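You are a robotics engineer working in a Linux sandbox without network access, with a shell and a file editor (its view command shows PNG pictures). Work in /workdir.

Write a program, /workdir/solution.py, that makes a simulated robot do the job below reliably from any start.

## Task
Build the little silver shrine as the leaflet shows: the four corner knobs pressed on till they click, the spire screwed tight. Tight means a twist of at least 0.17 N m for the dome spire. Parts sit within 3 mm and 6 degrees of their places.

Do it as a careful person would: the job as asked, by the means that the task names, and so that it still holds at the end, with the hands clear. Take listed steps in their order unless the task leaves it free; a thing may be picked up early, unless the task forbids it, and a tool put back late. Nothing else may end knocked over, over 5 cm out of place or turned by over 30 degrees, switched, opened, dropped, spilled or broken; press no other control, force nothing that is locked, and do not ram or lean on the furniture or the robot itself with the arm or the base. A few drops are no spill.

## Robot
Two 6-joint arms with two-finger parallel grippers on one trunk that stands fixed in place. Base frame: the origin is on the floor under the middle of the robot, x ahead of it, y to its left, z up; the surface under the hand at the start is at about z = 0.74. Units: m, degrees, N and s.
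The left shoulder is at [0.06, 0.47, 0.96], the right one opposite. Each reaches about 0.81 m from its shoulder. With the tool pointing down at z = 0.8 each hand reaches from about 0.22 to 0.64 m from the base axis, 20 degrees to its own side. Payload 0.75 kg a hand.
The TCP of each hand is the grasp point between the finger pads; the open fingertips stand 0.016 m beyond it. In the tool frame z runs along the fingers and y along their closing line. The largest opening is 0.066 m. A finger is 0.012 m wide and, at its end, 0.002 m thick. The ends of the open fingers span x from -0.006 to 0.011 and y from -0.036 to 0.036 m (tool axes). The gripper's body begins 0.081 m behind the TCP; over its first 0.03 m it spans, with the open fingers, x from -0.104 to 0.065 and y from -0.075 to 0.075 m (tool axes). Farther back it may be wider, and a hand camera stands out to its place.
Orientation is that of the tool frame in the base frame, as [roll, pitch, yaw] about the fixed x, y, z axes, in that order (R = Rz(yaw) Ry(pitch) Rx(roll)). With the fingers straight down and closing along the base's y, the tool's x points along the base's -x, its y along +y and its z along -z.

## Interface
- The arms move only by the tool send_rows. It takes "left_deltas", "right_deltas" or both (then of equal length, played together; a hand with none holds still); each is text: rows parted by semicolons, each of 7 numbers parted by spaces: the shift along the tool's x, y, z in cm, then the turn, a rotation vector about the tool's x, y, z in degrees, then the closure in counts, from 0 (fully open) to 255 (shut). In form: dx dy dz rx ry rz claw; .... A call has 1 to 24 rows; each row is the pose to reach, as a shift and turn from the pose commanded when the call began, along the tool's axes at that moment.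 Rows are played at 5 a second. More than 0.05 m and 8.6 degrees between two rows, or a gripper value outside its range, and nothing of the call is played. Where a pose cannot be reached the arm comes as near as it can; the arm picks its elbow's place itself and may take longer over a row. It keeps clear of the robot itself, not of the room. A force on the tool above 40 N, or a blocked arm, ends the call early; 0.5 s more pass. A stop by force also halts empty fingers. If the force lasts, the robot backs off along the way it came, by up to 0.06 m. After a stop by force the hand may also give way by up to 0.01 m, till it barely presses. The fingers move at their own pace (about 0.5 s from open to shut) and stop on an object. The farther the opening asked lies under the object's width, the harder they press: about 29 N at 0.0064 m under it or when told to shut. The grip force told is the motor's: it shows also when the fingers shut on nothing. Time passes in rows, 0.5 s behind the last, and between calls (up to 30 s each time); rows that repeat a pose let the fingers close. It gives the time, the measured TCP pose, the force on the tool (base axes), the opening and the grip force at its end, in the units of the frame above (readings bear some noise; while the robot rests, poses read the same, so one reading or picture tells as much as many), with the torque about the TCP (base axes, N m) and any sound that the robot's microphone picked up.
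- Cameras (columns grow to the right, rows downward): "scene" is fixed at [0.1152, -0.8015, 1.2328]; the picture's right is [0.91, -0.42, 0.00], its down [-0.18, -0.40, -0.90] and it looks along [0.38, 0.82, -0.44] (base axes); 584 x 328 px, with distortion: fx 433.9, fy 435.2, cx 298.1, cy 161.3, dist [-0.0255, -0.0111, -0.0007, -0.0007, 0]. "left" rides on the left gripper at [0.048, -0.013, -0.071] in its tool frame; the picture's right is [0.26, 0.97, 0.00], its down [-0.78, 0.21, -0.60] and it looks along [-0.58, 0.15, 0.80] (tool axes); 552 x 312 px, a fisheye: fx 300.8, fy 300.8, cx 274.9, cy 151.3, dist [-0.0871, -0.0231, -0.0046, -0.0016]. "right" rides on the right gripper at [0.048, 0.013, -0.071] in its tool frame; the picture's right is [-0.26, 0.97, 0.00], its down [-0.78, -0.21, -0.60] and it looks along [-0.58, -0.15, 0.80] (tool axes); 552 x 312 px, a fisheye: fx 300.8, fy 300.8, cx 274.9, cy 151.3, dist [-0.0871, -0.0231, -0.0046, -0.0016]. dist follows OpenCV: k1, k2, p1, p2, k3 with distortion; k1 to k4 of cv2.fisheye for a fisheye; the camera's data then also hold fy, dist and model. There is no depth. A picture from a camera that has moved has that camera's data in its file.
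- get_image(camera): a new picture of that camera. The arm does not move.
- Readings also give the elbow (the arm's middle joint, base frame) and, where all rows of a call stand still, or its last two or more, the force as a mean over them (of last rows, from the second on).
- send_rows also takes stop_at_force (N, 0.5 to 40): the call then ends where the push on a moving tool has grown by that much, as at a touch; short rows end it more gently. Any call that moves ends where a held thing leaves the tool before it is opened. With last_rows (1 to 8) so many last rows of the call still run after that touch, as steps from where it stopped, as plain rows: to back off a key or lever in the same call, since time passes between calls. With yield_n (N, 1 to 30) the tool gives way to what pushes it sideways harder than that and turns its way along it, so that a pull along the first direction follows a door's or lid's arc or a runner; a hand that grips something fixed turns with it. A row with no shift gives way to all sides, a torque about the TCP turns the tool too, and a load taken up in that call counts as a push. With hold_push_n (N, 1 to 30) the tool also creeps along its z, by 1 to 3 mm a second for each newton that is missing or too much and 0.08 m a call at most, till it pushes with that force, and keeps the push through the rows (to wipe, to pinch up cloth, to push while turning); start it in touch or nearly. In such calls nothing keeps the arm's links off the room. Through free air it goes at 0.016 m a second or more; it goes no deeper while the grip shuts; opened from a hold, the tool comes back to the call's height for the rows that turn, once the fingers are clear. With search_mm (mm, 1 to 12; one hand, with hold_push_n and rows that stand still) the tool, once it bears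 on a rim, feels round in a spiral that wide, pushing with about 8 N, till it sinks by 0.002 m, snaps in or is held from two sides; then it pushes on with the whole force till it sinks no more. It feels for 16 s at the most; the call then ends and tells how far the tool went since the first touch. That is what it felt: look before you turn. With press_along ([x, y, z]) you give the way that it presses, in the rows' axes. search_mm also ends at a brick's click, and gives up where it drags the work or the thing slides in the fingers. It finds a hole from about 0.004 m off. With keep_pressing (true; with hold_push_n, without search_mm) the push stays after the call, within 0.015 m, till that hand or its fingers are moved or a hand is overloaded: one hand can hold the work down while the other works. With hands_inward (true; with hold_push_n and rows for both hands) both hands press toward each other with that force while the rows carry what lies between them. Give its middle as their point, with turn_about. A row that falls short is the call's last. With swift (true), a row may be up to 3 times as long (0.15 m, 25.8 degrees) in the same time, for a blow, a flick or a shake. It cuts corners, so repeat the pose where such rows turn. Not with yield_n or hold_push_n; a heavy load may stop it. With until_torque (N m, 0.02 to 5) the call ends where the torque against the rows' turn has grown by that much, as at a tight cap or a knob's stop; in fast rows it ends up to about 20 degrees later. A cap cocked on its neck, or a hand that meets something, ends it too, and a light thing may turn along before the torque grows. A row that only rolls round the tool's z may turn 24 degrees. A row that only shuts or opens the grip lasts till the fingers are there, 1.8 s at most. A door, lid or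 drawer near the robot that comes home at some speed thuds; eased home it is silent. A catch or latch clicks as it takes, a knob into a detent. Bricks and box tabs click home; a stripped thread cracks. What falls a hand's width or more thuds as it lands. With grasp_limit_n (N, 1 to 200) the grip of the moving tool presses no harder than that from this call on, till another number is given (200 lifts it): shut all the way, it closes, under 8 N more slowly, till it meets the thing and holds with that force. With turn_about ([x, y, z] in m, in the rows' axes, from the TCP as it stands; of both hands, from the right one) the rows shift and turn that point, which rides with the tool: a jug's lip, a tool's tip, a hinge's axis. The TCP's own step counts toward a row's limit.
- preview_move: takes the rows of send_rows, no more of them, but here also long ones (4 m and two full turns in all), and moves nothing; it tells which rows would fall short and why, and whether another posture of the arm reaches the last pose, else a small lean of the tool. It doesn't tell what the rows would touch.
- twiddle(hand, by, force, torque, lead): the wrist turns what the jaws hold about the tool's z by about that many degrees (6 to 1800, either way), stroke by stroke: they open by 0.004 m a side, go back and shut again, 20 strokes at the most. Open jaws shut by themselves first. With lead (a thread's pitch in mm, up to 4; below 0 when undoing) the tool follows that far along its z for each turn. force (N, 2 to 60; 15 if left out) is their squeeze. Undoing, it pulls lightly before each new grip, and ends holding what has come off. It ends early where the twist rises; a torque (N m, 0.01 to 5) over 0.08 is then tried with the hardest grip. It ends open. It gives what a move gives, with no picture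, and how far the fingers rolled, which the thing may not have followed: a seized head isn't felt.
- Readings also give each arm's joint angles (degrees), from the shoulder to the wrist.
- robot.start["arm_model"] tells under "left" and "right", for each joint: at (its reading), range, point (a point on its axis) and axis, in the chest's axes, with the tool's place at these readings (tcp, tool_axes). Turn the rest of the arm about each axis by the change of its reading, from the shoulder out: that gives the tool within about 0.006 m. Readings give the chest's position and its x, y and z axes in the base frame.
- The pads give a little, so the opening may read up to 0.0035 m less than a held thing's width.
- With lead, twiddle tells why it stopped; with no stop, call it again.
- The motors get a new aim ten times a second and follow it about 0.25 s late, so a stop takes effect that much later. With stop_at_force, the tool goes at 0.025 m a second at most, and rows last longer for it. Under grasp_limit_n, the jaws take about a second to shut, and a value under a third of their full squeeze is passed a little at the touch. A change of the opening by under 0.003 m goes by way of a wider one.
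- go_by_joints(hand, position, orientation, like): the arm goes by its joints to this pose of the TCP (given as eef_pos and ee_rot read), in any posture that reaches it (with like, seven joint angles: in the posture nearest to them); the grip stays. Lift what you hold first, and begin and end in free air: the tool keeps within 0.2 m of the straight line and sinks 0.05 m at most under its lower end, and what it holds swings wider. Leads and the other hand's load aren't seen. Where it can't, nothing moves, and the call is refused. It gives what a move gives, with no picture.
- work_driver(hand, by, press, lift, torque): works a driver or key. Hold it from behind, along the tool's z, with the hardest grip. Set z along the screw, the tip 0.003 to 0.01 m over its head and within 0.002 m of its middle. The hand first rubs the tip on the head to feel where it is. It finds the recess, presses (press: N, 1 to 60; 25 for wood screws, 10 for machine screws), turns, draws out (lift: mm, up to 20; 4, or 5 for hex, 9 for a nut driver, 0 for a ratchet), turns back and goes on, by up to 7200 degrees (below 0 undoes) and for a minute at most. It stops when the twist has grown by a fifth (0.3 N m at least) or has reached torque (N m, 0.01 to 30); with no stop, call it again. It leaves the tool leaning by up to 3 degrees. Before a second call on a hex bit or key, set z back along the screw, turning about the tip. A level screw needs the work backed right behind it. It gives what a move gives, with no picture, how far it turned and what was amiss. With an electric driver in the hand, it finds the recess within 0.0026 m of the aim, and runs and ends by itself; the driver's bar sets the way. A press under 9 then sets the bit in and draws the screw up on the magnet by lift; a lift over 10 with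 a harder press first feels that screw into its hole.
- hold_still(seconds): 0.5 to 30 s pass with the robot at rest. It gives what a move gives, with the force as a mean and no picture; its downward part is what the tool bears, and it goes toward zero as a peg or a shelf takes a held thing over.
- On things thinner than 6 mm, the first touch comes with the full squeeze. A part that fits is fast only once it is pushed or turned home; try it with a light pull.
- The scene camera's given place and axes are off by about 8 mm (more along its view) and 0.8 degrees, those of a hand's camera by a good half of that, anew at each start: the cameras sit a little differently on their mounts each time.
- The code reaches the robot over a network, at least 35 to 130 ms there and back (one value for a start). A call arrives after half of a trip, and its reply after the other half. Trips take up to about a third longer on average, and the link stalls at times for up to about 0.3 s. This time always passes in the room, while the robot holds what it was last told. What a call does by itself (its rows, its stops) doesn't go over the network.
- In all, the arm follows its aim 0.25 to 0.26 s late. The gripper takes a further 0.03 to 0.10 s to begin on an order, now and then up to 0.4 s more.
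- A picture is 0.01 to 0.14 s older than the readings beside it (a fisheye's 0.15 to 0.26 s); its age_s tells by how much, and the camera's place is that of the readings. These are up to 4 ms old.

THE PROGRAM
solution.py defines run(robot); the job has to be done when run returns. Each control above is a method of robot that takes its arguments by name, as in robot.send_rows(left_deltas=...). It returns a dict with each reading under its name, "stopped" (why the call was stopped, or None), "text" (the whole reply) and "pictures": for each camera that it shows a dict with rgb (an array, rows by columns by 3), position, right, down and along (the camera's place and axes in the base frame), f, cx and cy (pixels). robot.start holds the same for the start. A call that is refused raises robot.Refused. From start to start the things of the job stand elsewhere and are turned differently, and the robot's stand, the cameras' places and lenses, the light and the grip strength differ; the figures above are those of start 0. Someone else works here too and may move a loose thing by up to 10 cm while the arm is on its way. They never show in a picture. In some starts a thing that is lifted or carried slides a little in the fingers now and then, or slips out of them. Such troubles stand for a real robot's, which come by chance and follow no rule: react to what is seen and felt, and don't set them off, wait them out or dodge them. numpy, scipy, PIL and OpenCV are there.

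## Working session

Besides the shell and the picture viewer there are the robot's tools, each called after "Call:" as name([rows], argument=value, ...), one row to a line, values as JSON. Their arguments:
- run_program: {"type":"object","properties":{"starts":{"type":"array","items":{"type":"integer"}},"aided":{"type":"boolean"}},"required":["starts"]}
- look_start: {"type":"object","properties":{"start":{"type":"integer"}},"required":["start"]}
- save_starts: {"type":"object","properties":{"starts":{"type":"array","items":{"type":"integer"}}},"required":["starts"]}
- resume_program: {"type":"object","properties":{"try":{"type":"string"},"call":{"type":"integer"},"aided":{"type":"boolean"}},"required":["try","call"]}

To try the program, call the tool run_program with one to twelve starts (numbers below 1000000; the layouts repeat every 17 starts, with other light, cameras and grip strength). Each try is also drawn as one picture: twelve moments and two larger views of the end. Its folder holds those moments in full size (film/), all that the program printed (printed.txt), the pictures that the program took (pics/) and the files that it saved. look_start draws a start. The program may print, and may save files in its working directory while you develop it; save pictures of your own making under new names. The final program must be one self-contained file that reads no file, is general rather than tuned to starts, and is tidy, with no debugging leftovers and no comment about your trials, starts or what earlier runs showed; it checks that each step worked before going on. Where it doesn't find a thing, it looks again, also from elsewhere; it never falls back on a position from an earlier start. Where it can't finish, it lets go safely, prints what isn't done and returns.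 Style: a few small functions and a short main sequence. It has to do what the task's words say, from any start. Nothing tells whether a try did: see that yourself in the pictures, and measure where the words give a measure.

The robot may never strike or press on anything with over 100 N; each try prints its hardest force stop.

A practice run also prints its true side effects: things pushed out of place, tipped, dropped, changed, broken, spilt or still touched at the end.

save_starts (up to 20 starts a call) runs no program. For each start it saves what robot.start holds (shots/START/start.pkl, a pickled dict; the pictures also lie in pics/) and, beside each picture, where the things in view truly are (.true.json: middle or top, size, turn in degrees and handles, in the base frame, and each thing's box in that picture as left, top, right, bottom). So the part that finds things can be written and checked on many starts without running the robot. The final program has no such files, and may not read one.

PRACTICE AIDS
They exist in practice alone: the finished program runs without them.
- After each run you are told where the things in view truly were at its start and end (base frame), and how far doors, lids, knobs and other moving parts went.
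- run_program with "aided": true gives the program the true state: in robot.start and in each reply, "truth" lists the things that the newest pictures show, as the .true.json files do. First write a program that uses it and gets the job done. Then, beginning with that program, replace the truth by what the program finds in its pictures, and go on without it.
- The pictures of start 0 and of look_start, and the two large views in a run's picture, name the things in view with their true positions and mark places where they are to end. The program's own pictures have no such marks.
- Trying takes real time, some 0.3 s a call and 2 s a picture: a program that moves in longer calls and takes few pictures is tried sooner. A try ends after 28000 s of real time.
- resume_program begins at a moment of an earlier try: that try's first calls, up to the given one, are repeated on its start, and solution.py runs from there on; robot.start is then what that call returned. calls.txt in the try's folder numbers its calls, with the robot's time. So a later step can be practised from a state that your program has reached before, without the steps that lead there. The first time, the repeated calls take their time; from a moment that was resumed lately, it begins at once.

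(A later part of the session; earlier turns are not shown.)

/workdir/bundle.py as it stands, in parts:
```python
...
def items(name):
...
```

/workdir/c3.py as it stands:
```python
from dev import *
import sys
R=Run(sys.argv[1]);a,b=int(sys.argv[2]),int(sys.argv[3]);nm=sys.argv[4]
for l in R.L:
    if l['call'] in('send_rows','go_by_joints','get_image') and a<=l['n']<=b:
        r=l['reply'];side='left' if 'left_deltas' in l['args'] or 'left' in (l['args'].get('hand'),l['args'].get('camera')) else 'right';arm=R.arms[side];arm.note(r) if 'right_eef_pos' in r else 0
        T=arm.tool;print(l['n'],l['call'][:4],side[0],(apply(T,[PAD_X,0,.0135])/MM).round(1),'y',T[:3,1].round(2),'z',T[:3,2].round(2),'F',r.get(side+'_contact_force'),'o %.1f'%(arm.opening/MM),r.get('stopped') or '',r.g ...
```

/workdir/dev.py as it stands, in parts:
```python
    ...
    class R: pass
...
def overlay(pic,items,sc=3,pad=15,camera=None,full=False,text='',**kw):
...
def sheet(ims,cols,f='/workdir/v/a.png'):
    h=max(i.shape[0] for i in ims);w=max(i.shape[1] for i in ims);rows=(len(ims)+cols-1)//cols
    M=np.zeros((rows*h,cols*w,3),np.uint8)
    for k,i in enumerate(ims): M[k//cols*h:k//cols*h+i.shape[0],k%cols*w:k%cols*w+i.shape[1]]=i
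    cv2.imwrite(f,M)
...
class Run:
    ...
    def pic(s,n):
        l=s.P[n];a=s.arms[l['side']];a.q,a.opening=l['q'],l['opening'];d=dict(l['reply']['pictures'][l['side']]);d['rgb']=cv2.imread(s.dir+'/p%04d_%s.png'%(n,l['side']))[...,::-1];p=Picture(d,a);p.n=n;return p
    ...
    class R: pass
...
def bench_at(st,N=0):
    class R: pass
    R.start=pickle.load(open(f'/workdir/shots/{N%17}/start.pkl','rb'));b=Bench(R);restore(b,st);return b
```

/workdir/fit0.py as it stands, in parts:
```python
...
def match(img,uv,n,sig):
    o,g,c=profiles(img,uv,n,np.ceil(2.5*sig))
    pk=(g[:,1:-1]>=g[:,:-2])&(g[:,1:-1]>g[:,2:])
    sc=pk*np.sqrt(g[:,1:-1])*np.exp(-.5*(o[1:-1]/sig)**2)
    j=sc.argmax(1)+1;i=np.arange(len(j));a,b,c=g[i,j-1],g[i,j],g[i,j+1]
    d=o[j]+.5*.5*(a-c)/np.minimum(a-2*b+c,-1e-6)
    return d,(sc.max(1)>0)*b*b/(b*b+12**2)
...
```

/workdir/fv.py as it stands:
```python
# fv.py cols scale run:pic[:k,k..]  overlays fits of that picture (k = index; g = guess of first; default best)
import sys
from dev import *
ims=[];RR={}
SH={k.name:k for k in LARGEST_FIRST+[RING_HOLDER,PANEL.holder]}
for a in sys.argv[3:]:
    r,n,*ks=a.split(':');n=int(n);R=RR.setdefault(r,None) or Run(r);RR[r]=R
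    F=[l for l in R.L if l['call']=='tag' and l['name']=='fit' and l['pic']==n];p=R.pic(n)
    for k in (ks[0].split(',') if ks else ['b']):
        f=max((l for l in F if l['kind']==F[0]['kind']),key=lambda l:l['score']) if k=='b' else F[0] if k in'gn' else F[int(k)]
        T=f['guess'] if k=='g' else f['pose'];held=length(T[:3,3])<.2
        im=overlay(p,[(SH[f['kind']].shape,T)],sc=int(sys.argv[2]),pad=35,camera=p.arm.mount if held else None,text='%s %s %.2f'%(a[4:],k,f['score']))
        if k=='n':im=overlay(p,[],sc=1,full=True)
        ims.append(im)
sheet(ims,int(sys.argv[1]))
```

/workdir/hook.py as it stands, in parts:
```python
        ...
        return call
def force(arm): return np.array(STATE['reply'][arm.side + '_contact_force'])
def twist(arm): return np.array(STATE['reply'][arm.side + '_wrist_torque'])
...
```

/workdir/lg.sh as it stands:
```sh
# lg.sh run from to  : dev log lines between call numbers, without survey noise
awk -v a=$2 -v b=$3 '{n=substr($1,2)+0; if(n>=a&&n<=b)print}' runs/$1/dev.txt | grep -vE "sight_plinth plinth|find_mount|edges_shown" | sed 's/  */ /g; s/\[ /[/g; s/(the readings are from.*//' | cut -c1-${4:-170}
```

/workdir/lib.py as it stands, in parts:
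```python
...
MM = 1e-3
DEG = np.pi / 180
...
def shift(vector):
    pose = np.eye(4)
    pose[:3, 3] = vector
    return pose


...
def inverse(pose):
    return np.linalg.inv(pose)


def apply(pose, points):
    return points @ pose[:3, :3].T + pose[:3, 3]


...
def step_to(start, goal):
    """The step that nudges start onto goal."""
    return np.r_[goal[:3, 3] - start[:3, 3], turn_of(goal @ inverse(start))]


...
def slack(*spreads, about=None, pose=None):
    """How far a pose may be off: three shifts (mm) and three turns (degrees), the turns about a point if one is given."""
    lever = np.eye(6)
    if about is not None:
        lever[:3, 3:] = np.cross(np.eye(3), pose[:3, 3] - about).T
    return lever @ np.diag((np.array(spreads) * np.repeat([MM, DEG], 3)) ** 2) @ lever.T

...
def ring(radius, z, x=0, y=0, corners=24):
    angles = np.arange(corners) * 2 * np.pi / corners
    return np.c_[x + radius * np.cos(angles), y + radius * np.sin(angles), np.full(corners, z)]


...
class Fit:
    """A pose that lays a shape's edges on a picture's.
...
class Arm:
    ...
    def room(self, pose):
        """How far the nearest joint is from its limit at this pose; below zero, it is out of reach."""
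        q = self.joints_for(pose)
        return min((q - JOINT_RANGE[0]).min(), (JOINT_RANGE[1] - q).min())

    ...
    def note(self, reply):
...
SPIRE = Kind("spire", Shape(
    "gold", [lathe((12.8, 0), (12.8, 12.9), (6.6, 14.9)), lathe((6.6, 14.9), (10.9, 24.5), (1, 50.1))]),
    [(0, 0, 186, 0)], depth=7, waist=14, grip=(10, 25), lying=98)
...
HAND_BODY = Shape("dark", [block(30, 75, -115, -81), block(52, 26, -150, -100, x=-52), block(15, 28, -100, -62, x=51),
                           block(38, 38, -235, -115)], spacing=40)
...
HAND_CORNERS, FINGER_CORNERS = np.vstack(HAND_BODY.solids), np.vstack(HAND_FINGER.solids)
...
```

```bash
cd /workdir && export OMP_NUM_THREADS=1; bash lg.sh 021_start36 695 729 150 | grep -v fit_from; python3 c3.py 021_start36 720 730 spire;  bash lg.sh 021_start36 823 853 150| grep -v fit_from; python3 c3.py 021_start36 845 854 spire; bash lg.sh 021_start36 918 954 150| grep -v fit_from; python3 c3.py 021_start36 946 955 spire
```

```text
[695] == spire right down from [372. -11. 766.] to [333. 8. 752.] cost 20.1 skew 0 lean 43/55 t=1042 cpu 11
[701] loose [0.354, -0.033, 0.759] TRUE [0.356, -0.031, 0.762] y165.0 t100
[723] straddled [0.09 3.52 11.9 ]
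[724] shut 21.9 [0.46 3.47 11.9 1.23 -0.83 0.42] [-1.2 0.9 0.1]
[726] lifted [0.32 4.5 31.57 1.83 -1.36 0.35]
[727] held at [-8.94 0.62 15.59] open 21.9
[729] # send_rows stopped in row 8 (right hand): the held thing left the tool; the commanded pose is now the measured one ['heard: thud']
[729] !! in carry_out Trouble('the right arm was stopped: stopped in row 8 (right hand): the held thing left the tool; the commanded pose is now the m
[729] LET GO
720 send r [365.6 -21.2 775.3] y [ 0.67 -0.74 -0.02] z [ 0.62  0.58 -0.53] F [-3.1, -4.9, 4.6] o 40.6   [([0.356, -0.031, 0.762], 100)]
721 send r [365.8 -20.3 772.5] y [ 0.67 -0.74 -0.02] z [ 0.62  0.58 -0.53] F [-3.4, -5.4, 5.7] o 40.6   [([0.356, -0.031, 0.762], 100)]
722 send r [366.3 -19.4 772.9] y [ 0.67 -0.74 -0.02] z [ 0.62  0.58 -0.53] F [-7.0, -10.8, 14.5] o 40.6   [([0.356, -0.031, 0.762], 100)]
723 send r [366.2 -18.3 773.8] y [ 0.67 -0.74 -0.02] z [ 0.62  0.58 -0.52] F [-0.6, 0.2, -2.4] o 40.6   [([0.356, -0.031, 0.762], 100)]
724 send r [366.6 -18.1 774.1] y [ 0.67 -0.74 -0.02] z [ 0.62  0.58 -0.52] F [-1.2, 0.9, 0.1] o 21.9   [([0.354, -0.031, 0.762], 100)]
725 send r [366.7 -18.  774.3] y [ 0.67 -0.74 -0.02] z [ 0.62  0.58 -0.52] F [1.6, 0.5, 0.5] o 21.9   [([0.354, -0.031, 0.763], 100)]
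726 send r [368.7 -15.7 805.3] y [ 0.67 -0.74 -0.02] z [ 0.63  0.59 -0.51] F [-0.7, 0.6, -1.5] o 21.9   [([0.356, -0.028, 0.793], 101)]
727 get_ r [368.7 -15.7 805.3] y [ 0.67 -0.74 -0.02] z [ 0.63  0.59 -0.51] F None o 21.9   [([0.356, -0.028, 0.793], 101)]
728 send r [355.9  -1.9 864.7] y [-0.58  0.71 -0.4 ] z [ 0.73  0.24 -0.64] F [-2.1, -8.8, 1.6] o 21.9   [([0.357, 0.01, 0.886], 27)]
729 send r [325.5   4.  805.9] y [-0.25  0.97  0.02] z [ 0.65  0.18 -0.74] F [1.6, 4.0, -3.9] o 0.0 stopped in row 8 (right hand): the held thing left the tool; the commanded pose is now the measured one thud [([0.434, -0.001, 0.762], 98)]
730 go_b r [325.9   3.9 808. ] y [-0.24  0.97  0.02] z [ 0.65  0.18 -0.74] F [0.1, -2.6, -0.9] o 0.0   [([0.434, -0.001, 0.762], 98)]
[823] == spire right down from [375. -9. 766.] to [335. 10. 752.] cost 20.1 skew 0 lean 43/55 t=1260 cpu 10
[829] loose [0.357, -0.029, 0.758] TRUE [0.358, -0.028, 0.762] y125.0 t98
[850] straddled [-1.64 3.25 10.82]
[851] shut 20.2 [-0.5 3.45 12.85 1.02 -1.17 0.02] [0.1 0.1 -0.6]
[853] !! in lift Trouble('the spire slipped out')
[853] LET GO
845 send r [367.  -16.8 779.7] y [ 0.7  -0.71  0.  ] z [ 0.6   0.59 -0.54] F [-0.5, -2.4, -1.6] o 41.1   [([0.358, -0.028, 0.762], 98)]
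846 send r [367.1 -15.2 778.4] y [ 0.7  -0.71 -0.  ] z [ 0.6   0.6  -0.53] F [-2.7, -4.8, 5.3] o 41.1   [([0.358, -0.028, 0.762], 98)]
847 send r [367.3 -14.9 774.5] y [ 0.7  -0.71 -0.  ] z [ 0.6   0.59 -0.53] F [-2.4, -5.4, 4.2] o 41.1   [([0.358, -0.028, 0.762], 98)]
848 send r [366.9 -14.9 772. ] y [ 0.7  -0.71 -0.  ] z [ 0.6   0.6  -0.53] F [-3.2, -5.5, 5.7] o 41.1   [([0.358, -0.028, 0.762], 98)]
849 send r [366.9 -14.4 771.9] y [ 0.71 -0.71 -0.  ] z [ 0.6   0.6  -0.53] F [-4.1, -7.3, 10.6] o 41.1   [([0.358, -0.028, 0.762], 98)]
850 send r [366.7 -13.6 772.2] y [ 0.71 -0.71 -0.  ] z [ 0.6   0.6  -0.53] F [-0.1, 1.5, -3.5] o 41.1   [([0.358, -0.028, 0.762], 98)]
851 send r [368.  -13.3 774.5] y [ 0.71 -0.71  0.  ] z [ 0.6   0.6  -0.53] F [0.1, 0.1, -0.6] o 20.2   [([0.357, -0.026, 0.764], 91)]
852 send r [368.3 -13.2 775.1] y [ 0.71 -0.71  0.  ] z [ 0.61  0.6  -0.52] F [0.6, -0.2, -1.9] o 19.7   [([0.357, -0.025, 0.764], 89)]
853 send r [369.5 -10.7 803.6] y [ 0.7  -0.71  0.  ] z [ 0.61  0.6  -0.51] F [0.8, 3.4, -2.7] o 18.4   [([0.358, -0.022, 0.791], 93)]
854 send r [369.4 -10.7 803.6] y [ 0.7  -0.71  0.  ] z [ 0.61  0.6  -0.51] F [0.3, 2.7, -2.4] o 30.9   [([0.358, -0.024, 0.762], 98)]
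[918] STOCK t=1416 cpu 9 16 board [305.5 -469.5 622. 166.5] easel [-0.01 679.26] [-374. 68.]
[918] right [-0.27 0.49 -0.27 -0.23 0.84 2.11] [0.28 -0.19 2.47] [0.31 -1.63 -3.23 0.33 -0.01 -0.03]
[918] left [-0.32 0.4 -0.16 1.06 -0.12 1.77] [-0.28 0.2 4.27] [-1.11 -2.01 -3.08 -0.13 0.46 -0.3 ]
[918] plinth [0.435, -0.152, 0.771] tilt 0 yaw -90 built
[918] roof [0.444, -0.152, 0.91] tilt 0 yaw 90 built
[918] pillar [0.481, -0.105, 0.834] tilt 0 yaw -120 built
[918] pillar [0.407, -0.105, 0.834] tilt 0 yaw -75 built
[918] pillar [0.481, -0.199, 0.834] tilt 0 yaw 90 built
[918] pillar [0.407, -0.199, 0.834] tilt 0 yaw 15 built
[918] dome [0.444, -0.152, 0.915] tilt 0 yaw -45 built
[918] arched panel [0.484, -0.152, 0.82] tilt 0 yaw 90 built
[918] lotus seat [0.44, -0.152, 0.786] tilt 0 yaw -105 built
[918] side railing [0.444, -0.202, 0.799] tilt 0 yaw -0 built
[918] side railing [0.444, -0.102, 0.799] tilt 0 yaw -0 built
[918] corner knob [0.407, -0.199, 0.894] tilt 0 yaw -15 built
[918] corner knob [0.407, -0.105, 0.894] tilt 0 yaw 150 built
[918] corner knob [0.481, -0.105, 0.894] tilt 0 yaw -105 built
[918] corner knob [0.481, -0.199, 0.894] tilt 0 yaw 120 built
[918] spire [0.357, -0.025, 0.763] tilt 98 yaw 40 
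[918] == spire right down from [376. -9. 766.] to [333. 8. 752.] cost 20.1 skew 0 lean 43/55 t=1416 cpu 18
[924] loose [0.356, -0.025, 0.759] TRUE [0.358, -0.024, 0.762] y123.0 t98
[948] straddled [1.96 2.89 9.51]
[949] shut 22.6 [2.31 2.78 9.55 0.71 -0.91 0.03] [-0.2 -2.5 1. ]
[951] lifted [1.18 2.18 30.48 1.43 -1.43 -0.06]
[952] held at [-7.53 0.58 13.93] open 22.6
[954] # send_rows stopped in row 8 (right hand): the held thing left the tool; the commanded pose is now the measured one ['heard: thud']
[954] !! in carry_out Trouble('the right arm was stopped: stopped in row 8 (right hand): the held thing left the tool; the commanded pose is now the m
[954] LET GO
946 send r [368.8 -10.9 771.8] y [ 0.67 -0.74 -0.  ] z [ 0.62  0.57 -0.54] F [-3.3, -6.1, 4.9] o 40.4   [([0.358, -0.024, 0.762], 98)]
947 send r [369.  -10.4 771.5] y [ 0.68 -0.74 -0.  ] z [ 0.62  0.57 -0.54] F [-4.9, -6.3, 10.2] o 40.4   [([0.358, -0.024, 0.762], 98)]
948 send r [370.1 -10.4 771.2] y [ 0.68 -0.74 -0.  ] z [ 0.62  0.57 -0.54] F [-1.5, -1.8, -2.0] o 40.4   [([0.358, -0.024, 0.762], 98)]
949 send r [370.5 -10.4 771.5] y [ 0.67 -0.74  0.  ] z [ 0.62  0.57 -0.54] F [-0.2, -2.5, 1.0] o 22.6   [([0.357, -0.024, 0.763], 98)]
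950 send r [370.4 -10.2 771.8] y [ 0.68 -0.74  0.  ] z [ 0.62  0.57 -0.54] F [-0.9, -3.0, -0.9] o 22.6   [([0.358, -0.024, 0.763], 98)]
951 send r [371.9  -8.7 801.8] y [ 0.67 -0.74 -0.  ] z [ 0.63  0.57 -0.52] F [-0.4, -0.8, 0.0] o 22.6   [([0.359, -0.022, 0.792], 99)]
952 get_ r [371.9  -8.7 801.8] y [ 0.67 -0.74 -0.  ] z [ 0.63  0.57 -0.52] F None o 22.6   [([0.359, -0.022, 0.792], 99)]
953 send r [356.3   0.9 862. ] y [-0.59  0.69 -0.41] z [ 0.72  0.24 -0.65] F [-2.2, -8.1, 1.6] o 22.5   [([0.356, 0.012, 0.883], 26)]
954 send r [326.5   4.  811.7] y [-0.25  0.97 -0.  ] z [ 0.64  0.16 -0.75] F [1.9, 1.8, -3.7] o 0.0 stopped in row 8 (right hand): the held thing left the tool; the commanded pose is now the measured one thud [([0.427, 0.021, 0.762], 100)]
955 go_b r [326.4   3.4 812. ] y [-0.24  0.97 -0.  ] z [ 0.64  0.16 -0.75] F [-0.3, -3.0, -1.6] o 0.0   [([0.427, 0.021, 0.762], 100)]
```

```bash
cd /workdir && export OMP_NUM_THREADS=1; cat > c6.py <<'E'
import glob,re,collections,pickle,numpy as np
N=0;carries=collections.Counter()
for f in sorted(glob.glob('runs/0[0-2]*/dev.txt')):
    if int(f[5:8])<12:continue
    k=None;N+=1;L=None
    for l in open(f):
        m=re.match(r'\[\d+\] == (.*?) (left|right) ',l)
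        if m:k=m.group(1)
        if 'lifted' in l:carries[k]+=1
        if '!! in' in l and('left the tool' in l or 'slipped' in l):
            n=int(l[1:l.index(']')])
            try:L=L or pickle.load(open(f.replace('dev.txt','log.pkl'),'rb'))
            except Exception:print(f,n,k,'nolog');continue
            rs=[x for x in L if x['call'] in('send_rows','go_by_joints','get_image') and n-1<=x['n']<=n+3]
            side='left' if 'left_deltas' in rs[1]['args'] else 'right';p=np.array(rs[1]['reply'][side+'_eef_pos'])
            def near(r):
                T=[t for t in r['reply'].get('truth',[]) if k.split()[-1] in t['name'].split()[-1]]
                return min([(round(float(np.linalg.norm(np.array(t['centre'])-p)),3),t['centre'],t['tilt']) for t in T])[1:] if T else None
            print(f[5:16],n,k,re.search(r'in (\w+)',l).group(1),re.findall(r'row (\d+)',l),rs[1]['reply'].get('heard'),'before',near(rs[0]),'after',near(rs[-1]))
print(N,carries)
E
python3 c6.py
```

```text
020_start24 436 roof carry_out ['8'] None before ([0.397, 0.147, 0.805], 6) after ([0.399, 0.148, 0.784], 6)
020_start29 817 spire lift [] None before ([0.333, 0.122, 0.777], 0) after ([0.335, 0.123, 0.777], 0)
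020_start33 620 corner knob lean ['4'] thud, thud, thud before ([0.294, -0.399, 0.753], 0) after ([0.408, -0.228, 0.895], 0)
021_start36 729 spire carry_out ['8'] thud before ([0.357, 0.01, 0.886], 27) after ([0.434, -0.001, 0.762], 98)
021_start36 853 spire lift [] None before ([0.357, -0.025, 0.764], 89) after ([0.358, -0.024, 0.762], 98)
021_start36 954 spire carry_out ['8'] thud before ([0.356, 0.012, 0.883], 26) after ([0.427, 0.021, 0.762], 100)
021_start46 478 roof set_in ['12'] None before ([0.351, 0.017, 0.805], 0) after ([0.351, 0.015, 0.787], 0)
021_start46 853 spire set_in ['9'] None before ([0.334, 0.124, 0.798], 1) after ([0.333, 0.122, 0.777], 0)
021_start46 943 spire set_in ['15'] thud before ([0.335, 0.124, 0.799], 1) after ([0.258, 0.134, 0.75], 98)
021_start48 852 spire carry_out ['9'] None before ([0.335, -0.005, 0.789], 99) after ([0.29, -0.005, 0.765], 0)
56 Counter({'corner knob': 169, 'pillar': 152, 'side railing': 76, 'roof': 66, 'spire': 50, 'arched panel': 40, 'dome': 40, 'lotus seat': 39})
```

```bash
cd /workdir && export OMP_NUM_THREADS=1; cat > c7.py <<'E'
# true slide of held parts: change of the true centre in the tool frame between lift and later calls
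from dev import *
for d in sorted(glob.glob('runs/01[678]_*')+glob.glob('runs/02*')):
    try:R=Run(d[5:])
    except Exception as e:continue
    ev={};
    for l in open(d+'/dev.txt'):
        n=int(l[1:l.index(']')]) if l[0]=='[' and l[1].isdigit() else None
        if n is None:continue
        w=l.split()
        if len(w)>3 and w[1]=='==' :
            for s in('left','right'):
                if s in w:cur=(w[w.index(s)-1],s)
        if ' shut ' in l:ev[n]=cur
    out=[]
    C={l['n']:l for l in R.L if l['call'] in('send_rows','go_by_joints')}
    for n,(k,side) in ev.items():
        arm=R.arms[side];ref=None;seq=[]
        for m in range(n+1,n+12):
            if m not in C:continue
            r=C[m]['reply'];arm.note(r);T=[t for t in r.get('truth',[]) if t['name'].split()[-1]==k]
            if not T:continue
            loc=[apply(inverse(arm.tool),np.array(t['centre'])) for t in T];p=min(loc,key=length)
            if abs(r[side+'_contact_force'][2])>8 :break
            if ref is None:ref=p
            seq.append(p-ref)
            if len(seq)>=5:break
        if seq:
            s=np.array(seq)/MM;big=abs(s[:,2]).max()
            if big>4.5:out.append('%d %s %s'%(n,k,s[:,2].round().astype(int).tolist()))
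    print(d[5:],out)
E
python3 c7.py
```

```text
016_start12 []
016_start14 ['563 knob [0, 0, 46, 156, 156]']
016_start15 ['62 knob [0, 0, -1, 43, 87]', '190 railing [0, 0, 2, 8, 8]']
016_start16 ['75 seat [0, 1, -5, -6, -6]', '131 railing [0, 0, -7, -7, -8]']
016_start2 ['162 railing [0, 0, 6, 6, 6]', '200 pillar [0, 10, 9, 10, 10]', '785 knob [0, -3, 45, 30, 12]']
016_start3 []
016_start4 []
016_start5 ['180 pillar [0, 8, 8, 8, 7]']
016_start6 ['65 knob [0, 0, 0, -1, 45]', '186 railing [0, 1, -2, -9, -9]']
016_start7 ['148 railing [0, 3, 5, 5, 5]', '293 roof [0, 0, 5, 6, 6]']
017_start22 []
018_start21 ['62 seat [0, 0, 0, 45, 53]']
018_start22 []
018_start34 ['604 knob [0, 0, 45, 26, 9]', '641 knob [0, 0, 46, 29, 12]', '859 spire [0, 0, 45, 26, 9]', '890 spire [0, 0, 45, 22, 7]']
018_start35 ['66 seat [0, 0, 6, 6, 5]', '142 railing [0, 0, 8, 8, 8]', '317 pillar [0, 9, 7, 7, 8]', '399 roof [0, 0, 4, 5, 4]', '624 dome [0, 0, 7, 7, 7]']
018_start42 ['569 knob [0, -1, 43, -177, -215]']
018_start43 ['786 spire [0, 0, 44, 30, 14]', '830 spire [0, -2, 46, 187, 165]']
018_start44 ['137 railing [0, 0, -3, -5, -5]']
018_start45 ['864 spire [0, -1, 45, 153]']
018_start47 ['63 seat [0, -1, 4, 4, 5]', '136 railing [0, 0, 6, 6, 6]', '791 spire [0, 0, 47, 133, 27]', '843 spire [0, 0, 45, 155]']
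020_start17 []
020_start19 ['216 railing [0, 0, 6, 6, 6]']
020_start20 []
020_start23 ['99 spire [0, 0, 0, -1, 46]', '196 railing [0, 1, -1, -7, -7]', '899 spire [0, 0, 46, 27, 27]']
020_start24 ['432 roof [0, 0, 61, 61, 66]']
020_start26 []
020_start29 ['136 panel [0, 14, 12, 13, 13]', '815 spire [0, 12, 20, 67, 169]', '1145 spire [0, 0, 45, 155]']
020_start31 []
020_start32 ['93 spire [0, 0, -2, 43, 141]']
020_start33 ['176 railing [0, 1, -4, -6, -5]', '215 railing [0, 1, 7, 6, 7]', '619 knob [0, 0, 1, 45, 240]']
021_start30 ['174 railing [0, 0, 5, 5, 6]']
021_start36 ['724 spire [0, 1, 0, 112, 113]', '851 spire [0, 1, 14, 58, 5]', '949 spire [0, 0, 0, 115, 116]']
021_start39 ['278 pillar [0, 8, 7, 7, 7]', '385 roof [0, 1, 5, 5, 4]']
021_start40 ['162 spire [0, 0, 0, 46, 151]', '452 pillar [0, 0, 8, 8, 7]', '491 roof [0, 4, 5, 6, 5]']
021_start41 ['281 pillar [0, 8, 9, 9, 9]', '612 knob [0, 0, 4, 7, 7]']
021_start46 ['474 roof [0, 1, 162, 163, 163]', '849 spire [0, 0, 107, 104, 104]', '939 spire [0, 0, 185, 185, 183]']
021_start48 ['319 pillar [0, 10, 8, 9, 8]', '848 spire [0, 0, 165, 165, 165]']
021_start50 ['182 railing [0, 0, -6, -7, -7]', '425 roof [0, 1, -4, -12, -12]']
021_start52 []
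021_start55 ['245 pillar [0, 11, 6, 6, 6]']
```

```bash
cd /workdir && export OMP_NUM_THREADS=1; grep -h -A9 -E "== spire .* down" runs/01[678]*/dev.txt runs/02*/dev.txt | grep -E "== spire|straddled|shut|loose" | sed 's/  */ /g; s/\[ /[/g' | cut -c1-130 | head -60; grep -n "def block" -A4 src/b_shapes.py; cat > c8.py <<'E'
from dev import *
R=Run('021_start36');arm=R.arms['right']
for n in (715,722,849,947):
    arm.note([l for l in R.L if l.get('n')==n and 'reply' in l][0]['reply']);T=arm.tool
    st=[l for l in R.L if l['call']=='tag' and 'state' in l and l['n']<=n][-1]['state'];b=bench_at(st)
    print(n,T[:3,3]/MM,T[:3,0],T[:3,2],'joints',arm.q/DEG,arm.room(T)/DEG)
    for S in HAND_BODY.solids+[FINGER_CORNERS+.02*Y]:
        c=apply(T,S);print('   ',c[c[:,2].argmin()]/MM,S[c[:,2].argmin()]/MM)
E
python3 c8.py; python3 c3.py 021_start36 702 723 spire | cut -c1-110
```

```text
[574] == spire left down from [410. 142. 740.] to [327. 7. 752.] cost 2.8 skew 0 lean 8/8 t=932 cpu 7
[577] loose [0.409, 0.139, 0.766] TRUE [0.418, 0.141, 0.765] y-145.0 t0
[583] shut 23.2 [0.75 -0.42 -0.19 0.58 0.56 0.04] [-1.4 0.5 0.6]
[613] == spire left down from [292. 109. 740.] to [372. -20. 752.] cost 3.0 skew 0 lean 8/8 t=1014 cpu 7
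[616] loose [0.293, 0.108, 0.765] TRUE [0.291, 0.111, 0.765] y-178.0 t0
[624] shut 23.1 [1.54 -0.95 -1.41 0.29 0.45 0.17] [1. -1.2 -0.1]
[179] == spire right down from [488. -30. 752.] to [335. -30. 752.] cost 5.4 skew 0 lean 16/16 t=328 cpu 7
[181] loose [0.487, -0.032, 0.777] TRUE [0.486, -0.031, 0.777] y-18.0 t0
[191] shut 23.9 [0.75 1.65 0.08 -0.23 0.31 -0.74] [0.1 -0.8 -0.1]
[662] == spire left down from [336. 145. 754.] to [360. -67. 752.] cost 22.3 skew 0 lean 48/50 t=1003 cpu 11
[665] loose [0.331, 0.169, 0.751] TRUE [0.328, 0.165, 0.75] y-167.0 t98
[678] shut 23.9 [1.81 -2.54 2.35 -0.63 0.19 0.01] [-2.1 1.4 0.7]
[618] == spire left down from [571. 64. 752.] to [312. -0. 752.] cost 9.5 skew 0 lean 24/24 t=953 cpu 6
[621] loose [0.57, 0.064, 0.777] TRUE [0.572, 0.063, 0.777] y88.0 t0
[631] shut 23.4 [0.86 0.74 0.22 0.51 0.11 -0.44] [-1.3 1.2 0.9]
[655] == spire right down from [256. -126. 752.] to [351. -442. 752.] cost 23.2 skew 0 lean 43/43 t=1059 cpu 8
[657] loose [0.257, -0.13, 0.774] TRUE [0.26, -0.126, 0.777] y115.0 t0
[666] shut 23.6 [0.95 2.88 1.05 -0.52 -0.35 -0.13] [-0.5 -2.7 1.5]
[249] == spire right down from [487. -29. 752.] to [335. -29. 752.] cost 6.1 skew 0 lean 16/16 t=399 cpu 7
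[253] loose [0.488, -0.031, 0.776] TRUE [0.486, -0.031, 0.777] y-18.0 t0
[265] straddled [-0.1 1.01 -1.11]
[266] shut 23.9 [0.69 0.9 -0.7 -0.1 0.25 0.58] [-5.4 -3.6 -0.2]
[750] == spire left down from [469. 176. 754.] to [335. 20. 766.] cost 1148.6 skew 0 lean 90/17 t=1204 cpu 12
[754] loose [0.451, 0.19, 0.751] TRUE [0.452, 0.191, 0.75] y33.0 t98
[766] straddled [0.99 -1.12 1.75]
[767] shut 23.7 [0.69 -1.48 1.75 0.12 0.16 0.07] [1.3 -1.5 0.4]
[781] == spire right down from [333. 23. 766.] to [335. -20. 752.] cost 25.1 skew 0 lean 48/50 t=1263 cpu 13
[785] loose [0.33, -0.0, 0.761] TRUE [0.331, -0.001, 0.762] y138.0 t99
[785] == spire right down from [329. 25. 765.] to [335. -490. 766.] cost 1117.6 skew 0 lean 54/46 t=1287 cpu 10
[788] loose [0.331, -0.0, 0.761] TRUE [0.331, -0.001, 0.762] y138.0 t99
[798] straddled [-1.06 -1.39 -1.69]
[799] shut 23.5 [-0.65 -0.92 -1.09 -0.58 0.49 0.37] [-1. -0.9 0.3]
[813] == spire right down from [332. -488. 766.] to [335. -20. 752.] cost 21.1 skew 0 lean 43/55 t=1337 cpu 9
[816] loose [0.332, -0.512, 0.762] TRUE [0.334, -0.512, 0.762] y145.0 t100
[827] straddled [4.48 -2.58 5.8 ]
[828] shut 23.1 [4.59 -2.64 5.76 0.65 0.45 -0.23] [-1.5 0.4 0.3]
[652] == spire left down from [410. 142. 740.] to [327. 16. 752.] cost 2.8 skew 0 lean 8/8 t=958 cpu 9
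[656] loose [0.409, 0.139, 0.767] TRUE [0.418, 0.141, 0.765] y-145.0 t0
[666] straddled [-0.56 1.21 -0.8 ]
[667] shut 22.7 [-0.28 1.04 -0.67 0.97 0.54 -0.04] [-0.1 -1. -0.7]
[663] == spire left down from [441. 198. 754.] to [373. -12. 766.] cost 1124.7 skew 0 lean 90/17 t=981 cpu 12
[667] loose [0.439, 0.222, 0.75] TRUE [0.438, 0.221, 0.75] y144.0 t99
[680] straddled [0.8 -0.82 -1.79]
[681] shut 24.1 [2.1 -0.42 -1.37 1.11 0.06 -0.45] [1. -0.1 0.3]
[695] == spire right down from [372. -11. 766.] to [333. 8. 752.] cost 20.1 skew 0 lean 43/55 t=1042 cpu 11
[701] loose [0.354, -0.033, 0.759] TRUE [0.356, -0.031, 0.762] y165.0 t100
[723] straddled [0.09 3.52 11.9 ]
[724] shut 21.9 [0.46 3.47 11.9 1.23 -0.83 0.42] [-1.2 0.9 0.1]
[793] == spire left down from [412. -9. 766.] to [375. -10. 766.] cost 1119.9 skew 0 lean 76/27 t=1200 cpu 9
[797] loose [0.435, -0.0, 0.763] TRUE [0.434, -0.001, 0.762] y-80.0 t98
[808] straddled [-1.14 -0.63 1.15]
[809] shut 23.8 [-1.07 -0.44 1.39 0.17 0.66 0.85] [-7.8 7.8 0. ]
[823] == spire right down from [375. -9. 766.] to [335. 10. 752.] cost 20.1 skew 0 lean 43/55 t=1260 cpu 10
[829] loose [0.357, -0.029, 0.758] TRUE [0.358, -0.028, 0.762] y125.0 t98
[850] straddled [-1.64 3.25 10.82]
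[851] shut 20.2 [-0.5 3.45 12.85 1.02 -1.17 0.02] [0.1 0.1 -0.6]
[918] == spire right down from [376. -9. 766.] to [333. 8. 752.] cost 20.1 skew 0 lean 43/55 t=1416 cpu 18
[924] loose [0.356, -0.025, 0.759] TRUE [0.358, -0.024, 0.762] y123.0 t98
[948] straddled [1.96 2.89 9.51]
[949] shut 22.6 [2.31 2.78 9.55 0.71 -0.91 0.03] [-0.2 -2.5 1. ]
13:def block(half_x, half_y, low, high, x=0, y=0):
14-    return np.vstack([rectangle(half_x, half_y, z, x, y) for z in (low, high)])
15-
16-
17-def lathe(*profile, x=0, y=0):
715 [357.89 -25.12 778.01] [0.4  0.34 0.85] [ 0.62  0.57 -0.53] joints [  62.64   39.81  113.63 -148.97   33.19  -16.32] 16.025051311100224
    [ 345.29 -137.7   793.98] [-30.  75. -81.]
    [ 270.73 -137.44  742.23] [-104.   26. -100.]
    [352.47 -69.28 840.82] [ 36.  28. -62.]
    [ 296.11 -132.44  805.91] [ -38.   38. -115.]
    [381.78 -32.83 767.59] [-1.8 21.9 16. ]
722 [356.84 -28.08 777.94] [0.4  0.34 0.85] [ 0.62  0.58 -0.53] joints [  62.48   39.58  114.45 -150.03   33.71  -15.42] 14.96840985852344
    [ 344.62 -140.72  793.67] [-30.  75. -81.]
    [ 270.09 -140.62  741.88] [-104.   26. -100.]
    [351.54 -72.38 840.65] [ 36.  28. -62.]
    [ 295.41 -135.66  805.59] [ -38.   38. -115.]
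    [380.76 -35.68 767.51] [-1.8 21.9 16. ]
849 [357.9  -23.39 777.01] [0.38 0.37 0.85] [ 0.6   0.6  -0.53] joints [  61.77   39.87  113.67 -153.61   32.47  -15.36] 11.388596677212048
    [ 350.88 -136.21  794.61] [-30.  75. -81.]
    [ 277.   -140.55  742.08] [-104.   26. -100.]
    [354.03 -66.81 840.44] [ 36.  28. -62.]
    [ 301.36 -133.3   805.94] [ -38.   38. -115.]
    [382.27 -30.03 766.96] [-1.8 21.9 16. ]
947 [359.58 -19.01 776.66] [0.4  0.36 0.84] [ 0.62  0.57 -0.54] joints [  62.84   40.42  111.93 -147.41   31.88  -19.05] 17.58547976485046
    [ 347.99 -131.37  794.72] [-30.  75. -81.]
    [ 273.78 -132.86  742.48] [-104.   26. -100.]
    [354.17 -62.   840.27] [ 36.  28. -62.]
    [ 298.68 -126.38  806.22] [ -38.   38. -115.]
    [383.62 -26.68 766.54] [-1.8 21.9 16. ]
702 send r [366.7 -21.5 770.8] y [ 0.67 -0.74 -0.02] z [ 0.62  0.57 -0.54] F [-0.1, -1.2, -0.8] o 40.6   [([0.
703 send r [370.1 -16.  776.4] y [ 0.67 -0.74 -0.02] z [ 0.62  0.58 -0.53] F [-2.7, -4.7, -0.5] o 40.6   [([0.
704 send r [369.8 -15.5 776.8] y [ 0.67 -0.74 -0.02] z [ 0.62  0.58 -0.52] F [2.0, 4.1, -1.5] o 40.6   [([0.35
705 send r [367.9 -18.4 773.9] y [ 0.67 -0.74 -0.02] z [ 0.62  0.58 -0.53] F [2.4, 6.2, -2.0] o 40.6   [([0.35
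706 send r [367.7 -19.2 772.2] y [ 0.67 -0.74 -0.02] z [ 0.62  0.58 -0.53] F [-2.7, -3.7, 5.4] o 40.6   [([0.3
707 send r [367.7 -19.1 772.2] y [ 0.67 -0.74 -0.02] z [ 0.62  0.57 -0.53] F [-2.3, -2.7, 10.9] o 40.6   [([0.
708 send r [367.7 -19.  772.2] y [ 0.67 -0.74 -0.02] z [ 0.62  0.57 -0.53] F [-2.6, -3.8, 12.1] o 40.6   [([0.
709 send r [367.1 -18.  772.5] y [ 0.68 -0.74 -0.01] z [ 0.62  0.58 -0.53] F [-4.7, -5.5, 19.1] o 40.6   [([0.
710 send r [367.3 -18.3 772.6] y [ 0.67 -0.74 -0.01] z [ 0.63  0.58 -0.53] F [-4.2, -6.5, 16.9] o 40.6   [([0.
711 send r [368.3 -17.5 774.3] y [ 0.67 -0.74 -0.01] z [ 0.63  0.58 -0.52] F [-1.0, -2.3, -0.5] o 40.6   [([0.
712 send r [368.  -19.1 782.1] y [ 0.66 -0.75 -0.02] z [ 0.63  0.57 -0.53] F [-0.1, 1.9, -2.6] o 40.6   [([0.3
713 send r [367.  -17.6 779.8] y [ 0.67 -0.74 -0.02] z [ 0.62  0.57 -0.53] F [-3.3, -6.5, 4.1] o 40.6   [([0.3
714 send r [366.8 -17.4 776.3] y [ 0.67 -0.74 -0.02] z [ 0.62  0.58 -0.53] F [-2.6, -5.1, 4.6] o 40.6   [([0.3
715 send r [367.3 -16.5 773. ] y [ 0.67 -0.74 -0.02] z [ 0.62  0.57 -0.53] F [-2.3, -5.8, 4.9] o 40.6   [([0.3
716 send r [366.8 -15.4 773.3] y [ 0.68 -0.74 -0.02] z [ 0.62  0.58 -0.52] F [-6.3, -8.4, 12.5] o 40.6   [([0.
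717 send r [367.7 -15.  774.3] y [ 0.67 -0.74 -0.01] z [ 0.63  0.58 -0.52] F [0.0, 1.7, -2.9] o 40.6   [([0.35
718 send r [366.1 -21.1 782.6] y [ 0.67 -0.74 -0.02] z [ 0.62  0.58 -0.53] F [1.6, 2.4, 0.3] o 40.6   [([0.356
719 send r [365.7 -21.2 778.9] y [ 0.67 -0.74 -0.02] z [ 0.62  0.57 -0.53] F [-3.1, -6.3, 4.5] o 40.6   [([0.3
720 send r [365.6 -21.2 775.3] y [ 0.67 -0.74 -0.02] z [ 0.62  0.58 -0.53] F [-3.1, -4.9, 4.6] o 40.6   [([0.3
721 send r [365.8 -20.3 772.5] y [ 0.67 -0.74 -0.02] z [ 0.62  0.58 -0.53] F [-3.4, -5.4, 5.7] o 40.6   [([0.3
722 send r [366.3 -19.4 772.9] y [ 0.67 -0.74 -0.02] z [ 0.62  0.58 -0.53] F [-7.0, -10.8, 14.5] o 40.6   [([0
723 send r [366.2 -18.3 773.8] y [ 0.67 -0.74 -0.02] z [ 0.62  0.58 -0.52] F [-0.6, 0.2, -2.4] o 40.6   [([0.3
```

```bash
cd /workdir && export OMP_NUM_THREADS=1; bash lg.sh 021_start55 730 741 150;  bash lg.sh 021_start55 805 811 150; bash lg.sh 021_start55 875 885 150; grep -h "centre_on_spire spire" runs/02*/dev.txt | awk '{printf "%s ", $4}'; ls runs/021_start55 | grep -E "p0(73|74|80|81|88)"
```

```text
[731] feel_down [0.99 1.76 0.85] [-0.36 0.42 -0.03] [0.4 1.3 7.2]
[732] lean [0.8 1.95 0.76] [-0.42 0.36 0.12] [0.8 0. 10.8]
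[732] sink True
[736] see_base roof 0.91 0.19 [0.86 0.71 0.38 -0.01 0.03 -0.17]
[736] see_built spire 0.89 1.00 [0.36 1.58 -0.23 -0.32 -0.14 -0.14]
[736] seated [0.469, -0.139, 0.963] TRUE [0.462, -0.142, 0.963] y62.0 t0 TRUE [0.452, -0.143, 0.771] y-90.0 t0
[736] == screw t=1104
[739] roll 87.9 [469.86 -139.27 982.55] [7.1 5.9 3.4] [-0.07 0.17 0.04] open 41.2 {}
[741] centre_on_spire spire 0.45 1.00 [-2.41 0.94 -0.11 0.19 0.12 -0.03]
[741] !! in centre_on_spire Trouble('the spire is not on its stud')
[741] LET GO
[809] roll 87.8 [469.41 -139.45 990.26] [3.1 3.1 3.4] [-0.1 0.19 0.06] open 40.9 {}
[811] centre_on_spire spire 0.47 1.00 [-2.49 1.21 0.2 0.19 0.11 -0.03]
[811] !! in centre_on_spire Trouble('the spire is not on its stud')
[811] LET GO
[879] roll 87.9 [470.13 -140.25 990.54] [-5.4 -4.2 -0.6] [0.01 0.03 0.01] open 41.0 {}
[881] centre_on_spire spire 0.52 1.00 [-2.64 1.05 0.5 0.17 0.15 -0.02]
[882] roll -87.2 [470. -139.35 989.14] [-5. -4.6 -0.2] [0.2 -0.12 0.02] open 41.0 {}
[884] centre_on_spire spire 0.32 1.00 [-3.49 3.86 -0.74 0.08 0.17 -0.02]
[884] !! in centre_on_spire Trouble('the spire is not on its stud')
[884] LET GO
0.87 0.79 0.81 0.77 0.79 0.82 0.85 0.86 0.80 0.84 0.73 0.69 0.81 0.82 0.90 0.91 0.74 0.80 0.77 0.88 0.74 0.84 0.88 0.86 0.86 0.88 0.81 0.74 0.85 0.84 0.45 0.47 0.52 0.32 p0736_right.png
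p0741_right.png
p0746_right.png
p0749_right.png
p0801_left.png
p0804_left.png
p0811_right.png
p0816_right.png
p0819_right.png
p0881_right.png
p0884_right.png
```

```bash
cd /workdir && export OMP_NUM_THREADS=1; python3 fv.py 3 3 021_start55:741:n,b 021_start55:736:1 021_start55:884:n,b 021_start55:881:b
```

```text
(no output)
```

View /workdir/v/a.png

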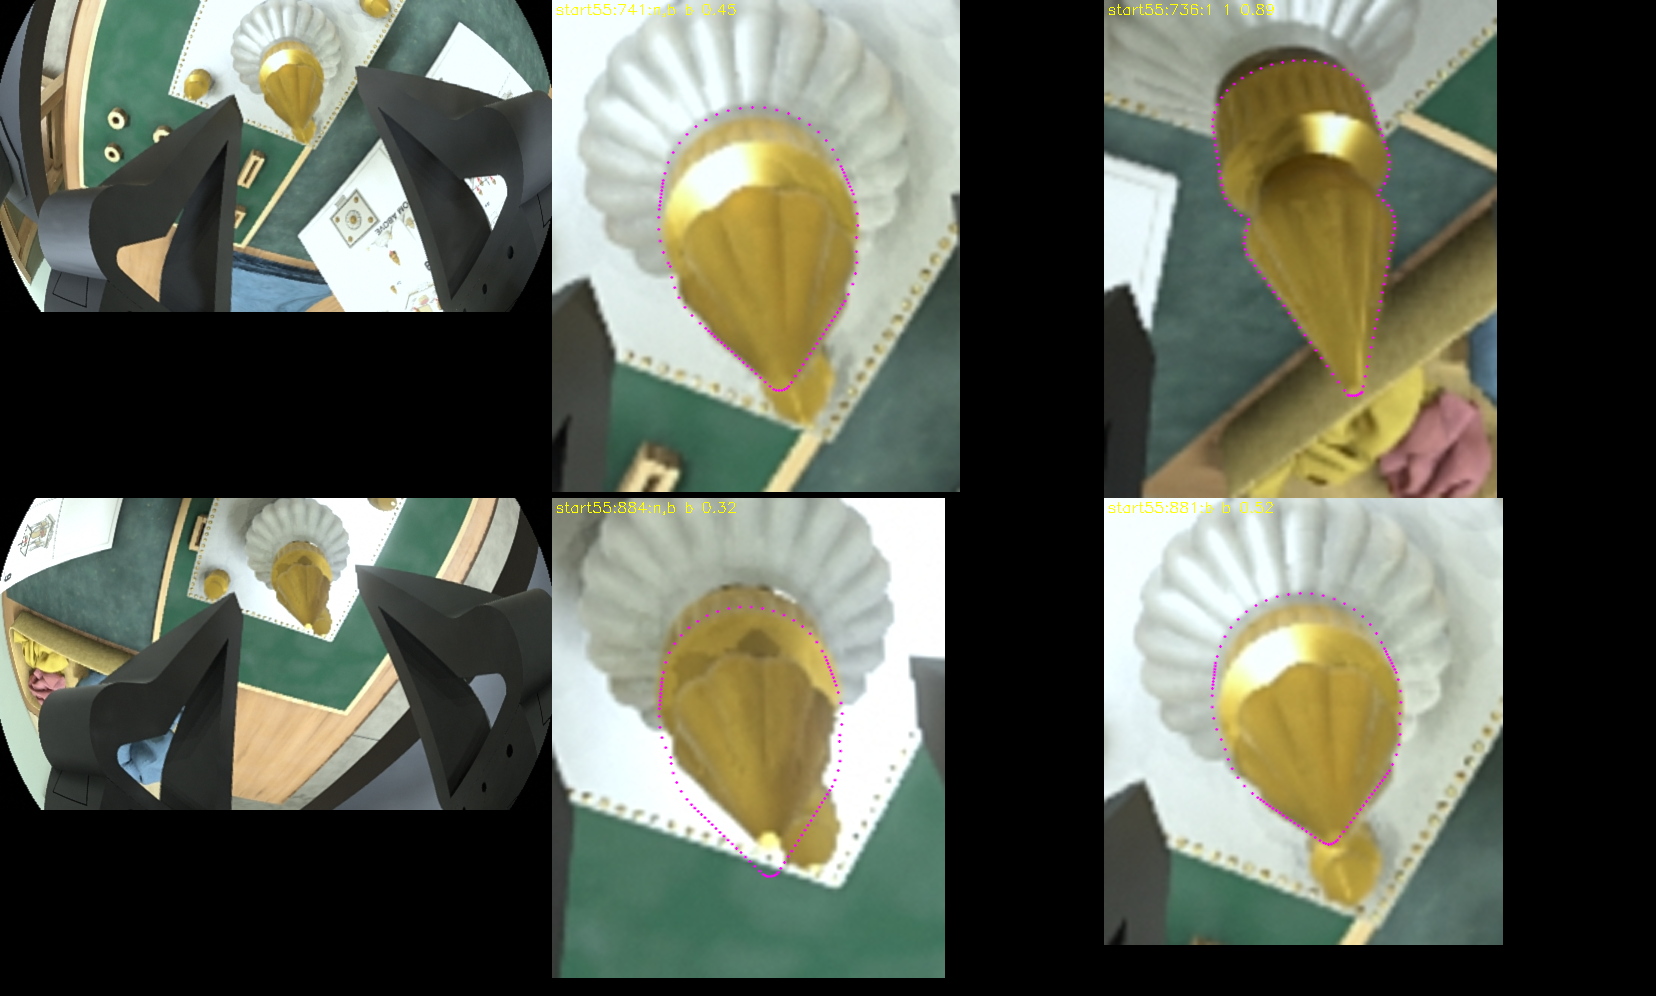

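```bash
cd /workdir && export OMP_NUM_THREADS=1; grep -A2 STOCK runs/021_start55/dev.txt | head -3; cat > c9.py <<'E'
from dev import *
ims=[]
for d in ['021_start55','021_start50','021_start41','020_start23']:
  R=Run(d)
  for l in R.L:
    if l['call']=='tag' and l['name']=='fit' and l['who']=='centre_on_spire':
        p=R.pic(l['pic']);g=l['guess'];out=[]
        for tilt in (.5,2):
            steps=[0*Z,*ring(2.5*MM,0,corners=6),*ring(5*MM,0,corners=10)]
            f=max((Fit(p,SPIRE.shape,shift(s)@g,slack(3,3,2,tilt,tilt,1),0,shaded=True) for s in steps),key=lambda f:f.score)
            out.append('%.2f %s'%(f.score,step_to(g,f.pose)/np.repeat([MM,DEG],3)))
            if d=='021_start55':ims.append(overlay(p,[(SPIRE.shape,f.pose)],text='%d %.2f'%(l['pic'],f.score)))
        print(d,l['pic'],'%.2f'%l['score'],step_to(g,l['pose'])[:3]/MM,*out)
sheet(ims,4)
E
python3 c9.py
```

```text
[76] STOCK t=126 cpu 53 16 board [ 260.5 -516.   578.5  117. ] easel [ -0.   650.57] [-458.  -19.]
[76]    right [ 0.33  0.59 -0.3  -0.07 -1.95  0.46] [-0.    0.12  4.23] [-2.02 -8.85 -4.22  0.18  0.34  0.03]
[76]    left [-0.42  0.26 -0.24  3.62  0.11 -2.42] [-0.03 -0.14  3.89] [ 2.66  0.49 -3.92  0.02 -0.54 -0.69]
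021_start55 741 0.45 [-2.41  0.94 -0.11] 0.78 [-1.03 -0.82 -2.66 -0.1  -0.11 -0.06] 0.78 [-1.06 -0.78 -2.34 -0.35 -0.31 -0.08]
021_start55 811 0.47 [-2.49  1.21  0.2 ] 0.75 [-0.85 -0.65 -2.61 -0.14 -0.07 -0.07] 0.76 [-0.83 -0.58 -2.21 -0.4  -0.58 -0.08]
021_start55 881 0.52 [-2.64  1.05  0.5 ] 0.79 [-0.98 -0.69 -2.16 -0.14 -0.08 -0.05] 0.79 [-0.99 -0.63 -1.74 -0.43 -0.5  -0.03]
021_start55 884 0.32 [-3.49  3.86 -0.74] 0.81 [-2.25  1.48 -2.39 -0.06 -0.05 -0.02] 0.81 [-2.16  1.16 -2.16 -0.29  0.    0.02]
021_start50 764 0.81 [ 0.35 -1.09 -0.06] 0.83 [ 0.36 -1.15 -0.17  0.21  0.18  0.09] 0.84 [ 0.39 -1.32 -1.01  1.04  0.68  0.11]
021_start50 767 0.74 [-0.73  0.84 -0.77] 0.75 [-0.73  0.8  -0.72  0.12 -0.3   0.04] 0.77 [-0.66  0.88 -0.86  0.11 -0.48  0.05]
021_start41 745 0.88 [ 0.23 -1.    0.2 ] 0.91 [ 0.26 -1.14  0.03 -0.18  0.6   0.02] 0.91 [ 0.16 -1.25 -0.4   0.17  1.09 -0.  ]
021_start41 748 0.86 [-0.46  1.01 -0.53] 0.86 [-0.48  1.03 -0.56 -0.12  0.13  0.04] 0.87 [-0.48  0.99 -0.63 -0.32  0.09  0.04]
020_start23 721 0.79 [ 1.08 -1.07 -0.31] 0.81 [ 1.1  -1.07 -0.31 -0.09  0.47 -0.08] 0.84 [ 1.03 -1.2  -0.85  0.41  0.92 -0.1 ]
020_start23 724 0.82 [ 0.35  0.94 -0.95] 0.84 [ 0.35  0.95 -0.97 -0.13  0.31 -0.08] 0.86 [ 0.24  1.02 -1.3  -0.45  0.32  0.06]
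```

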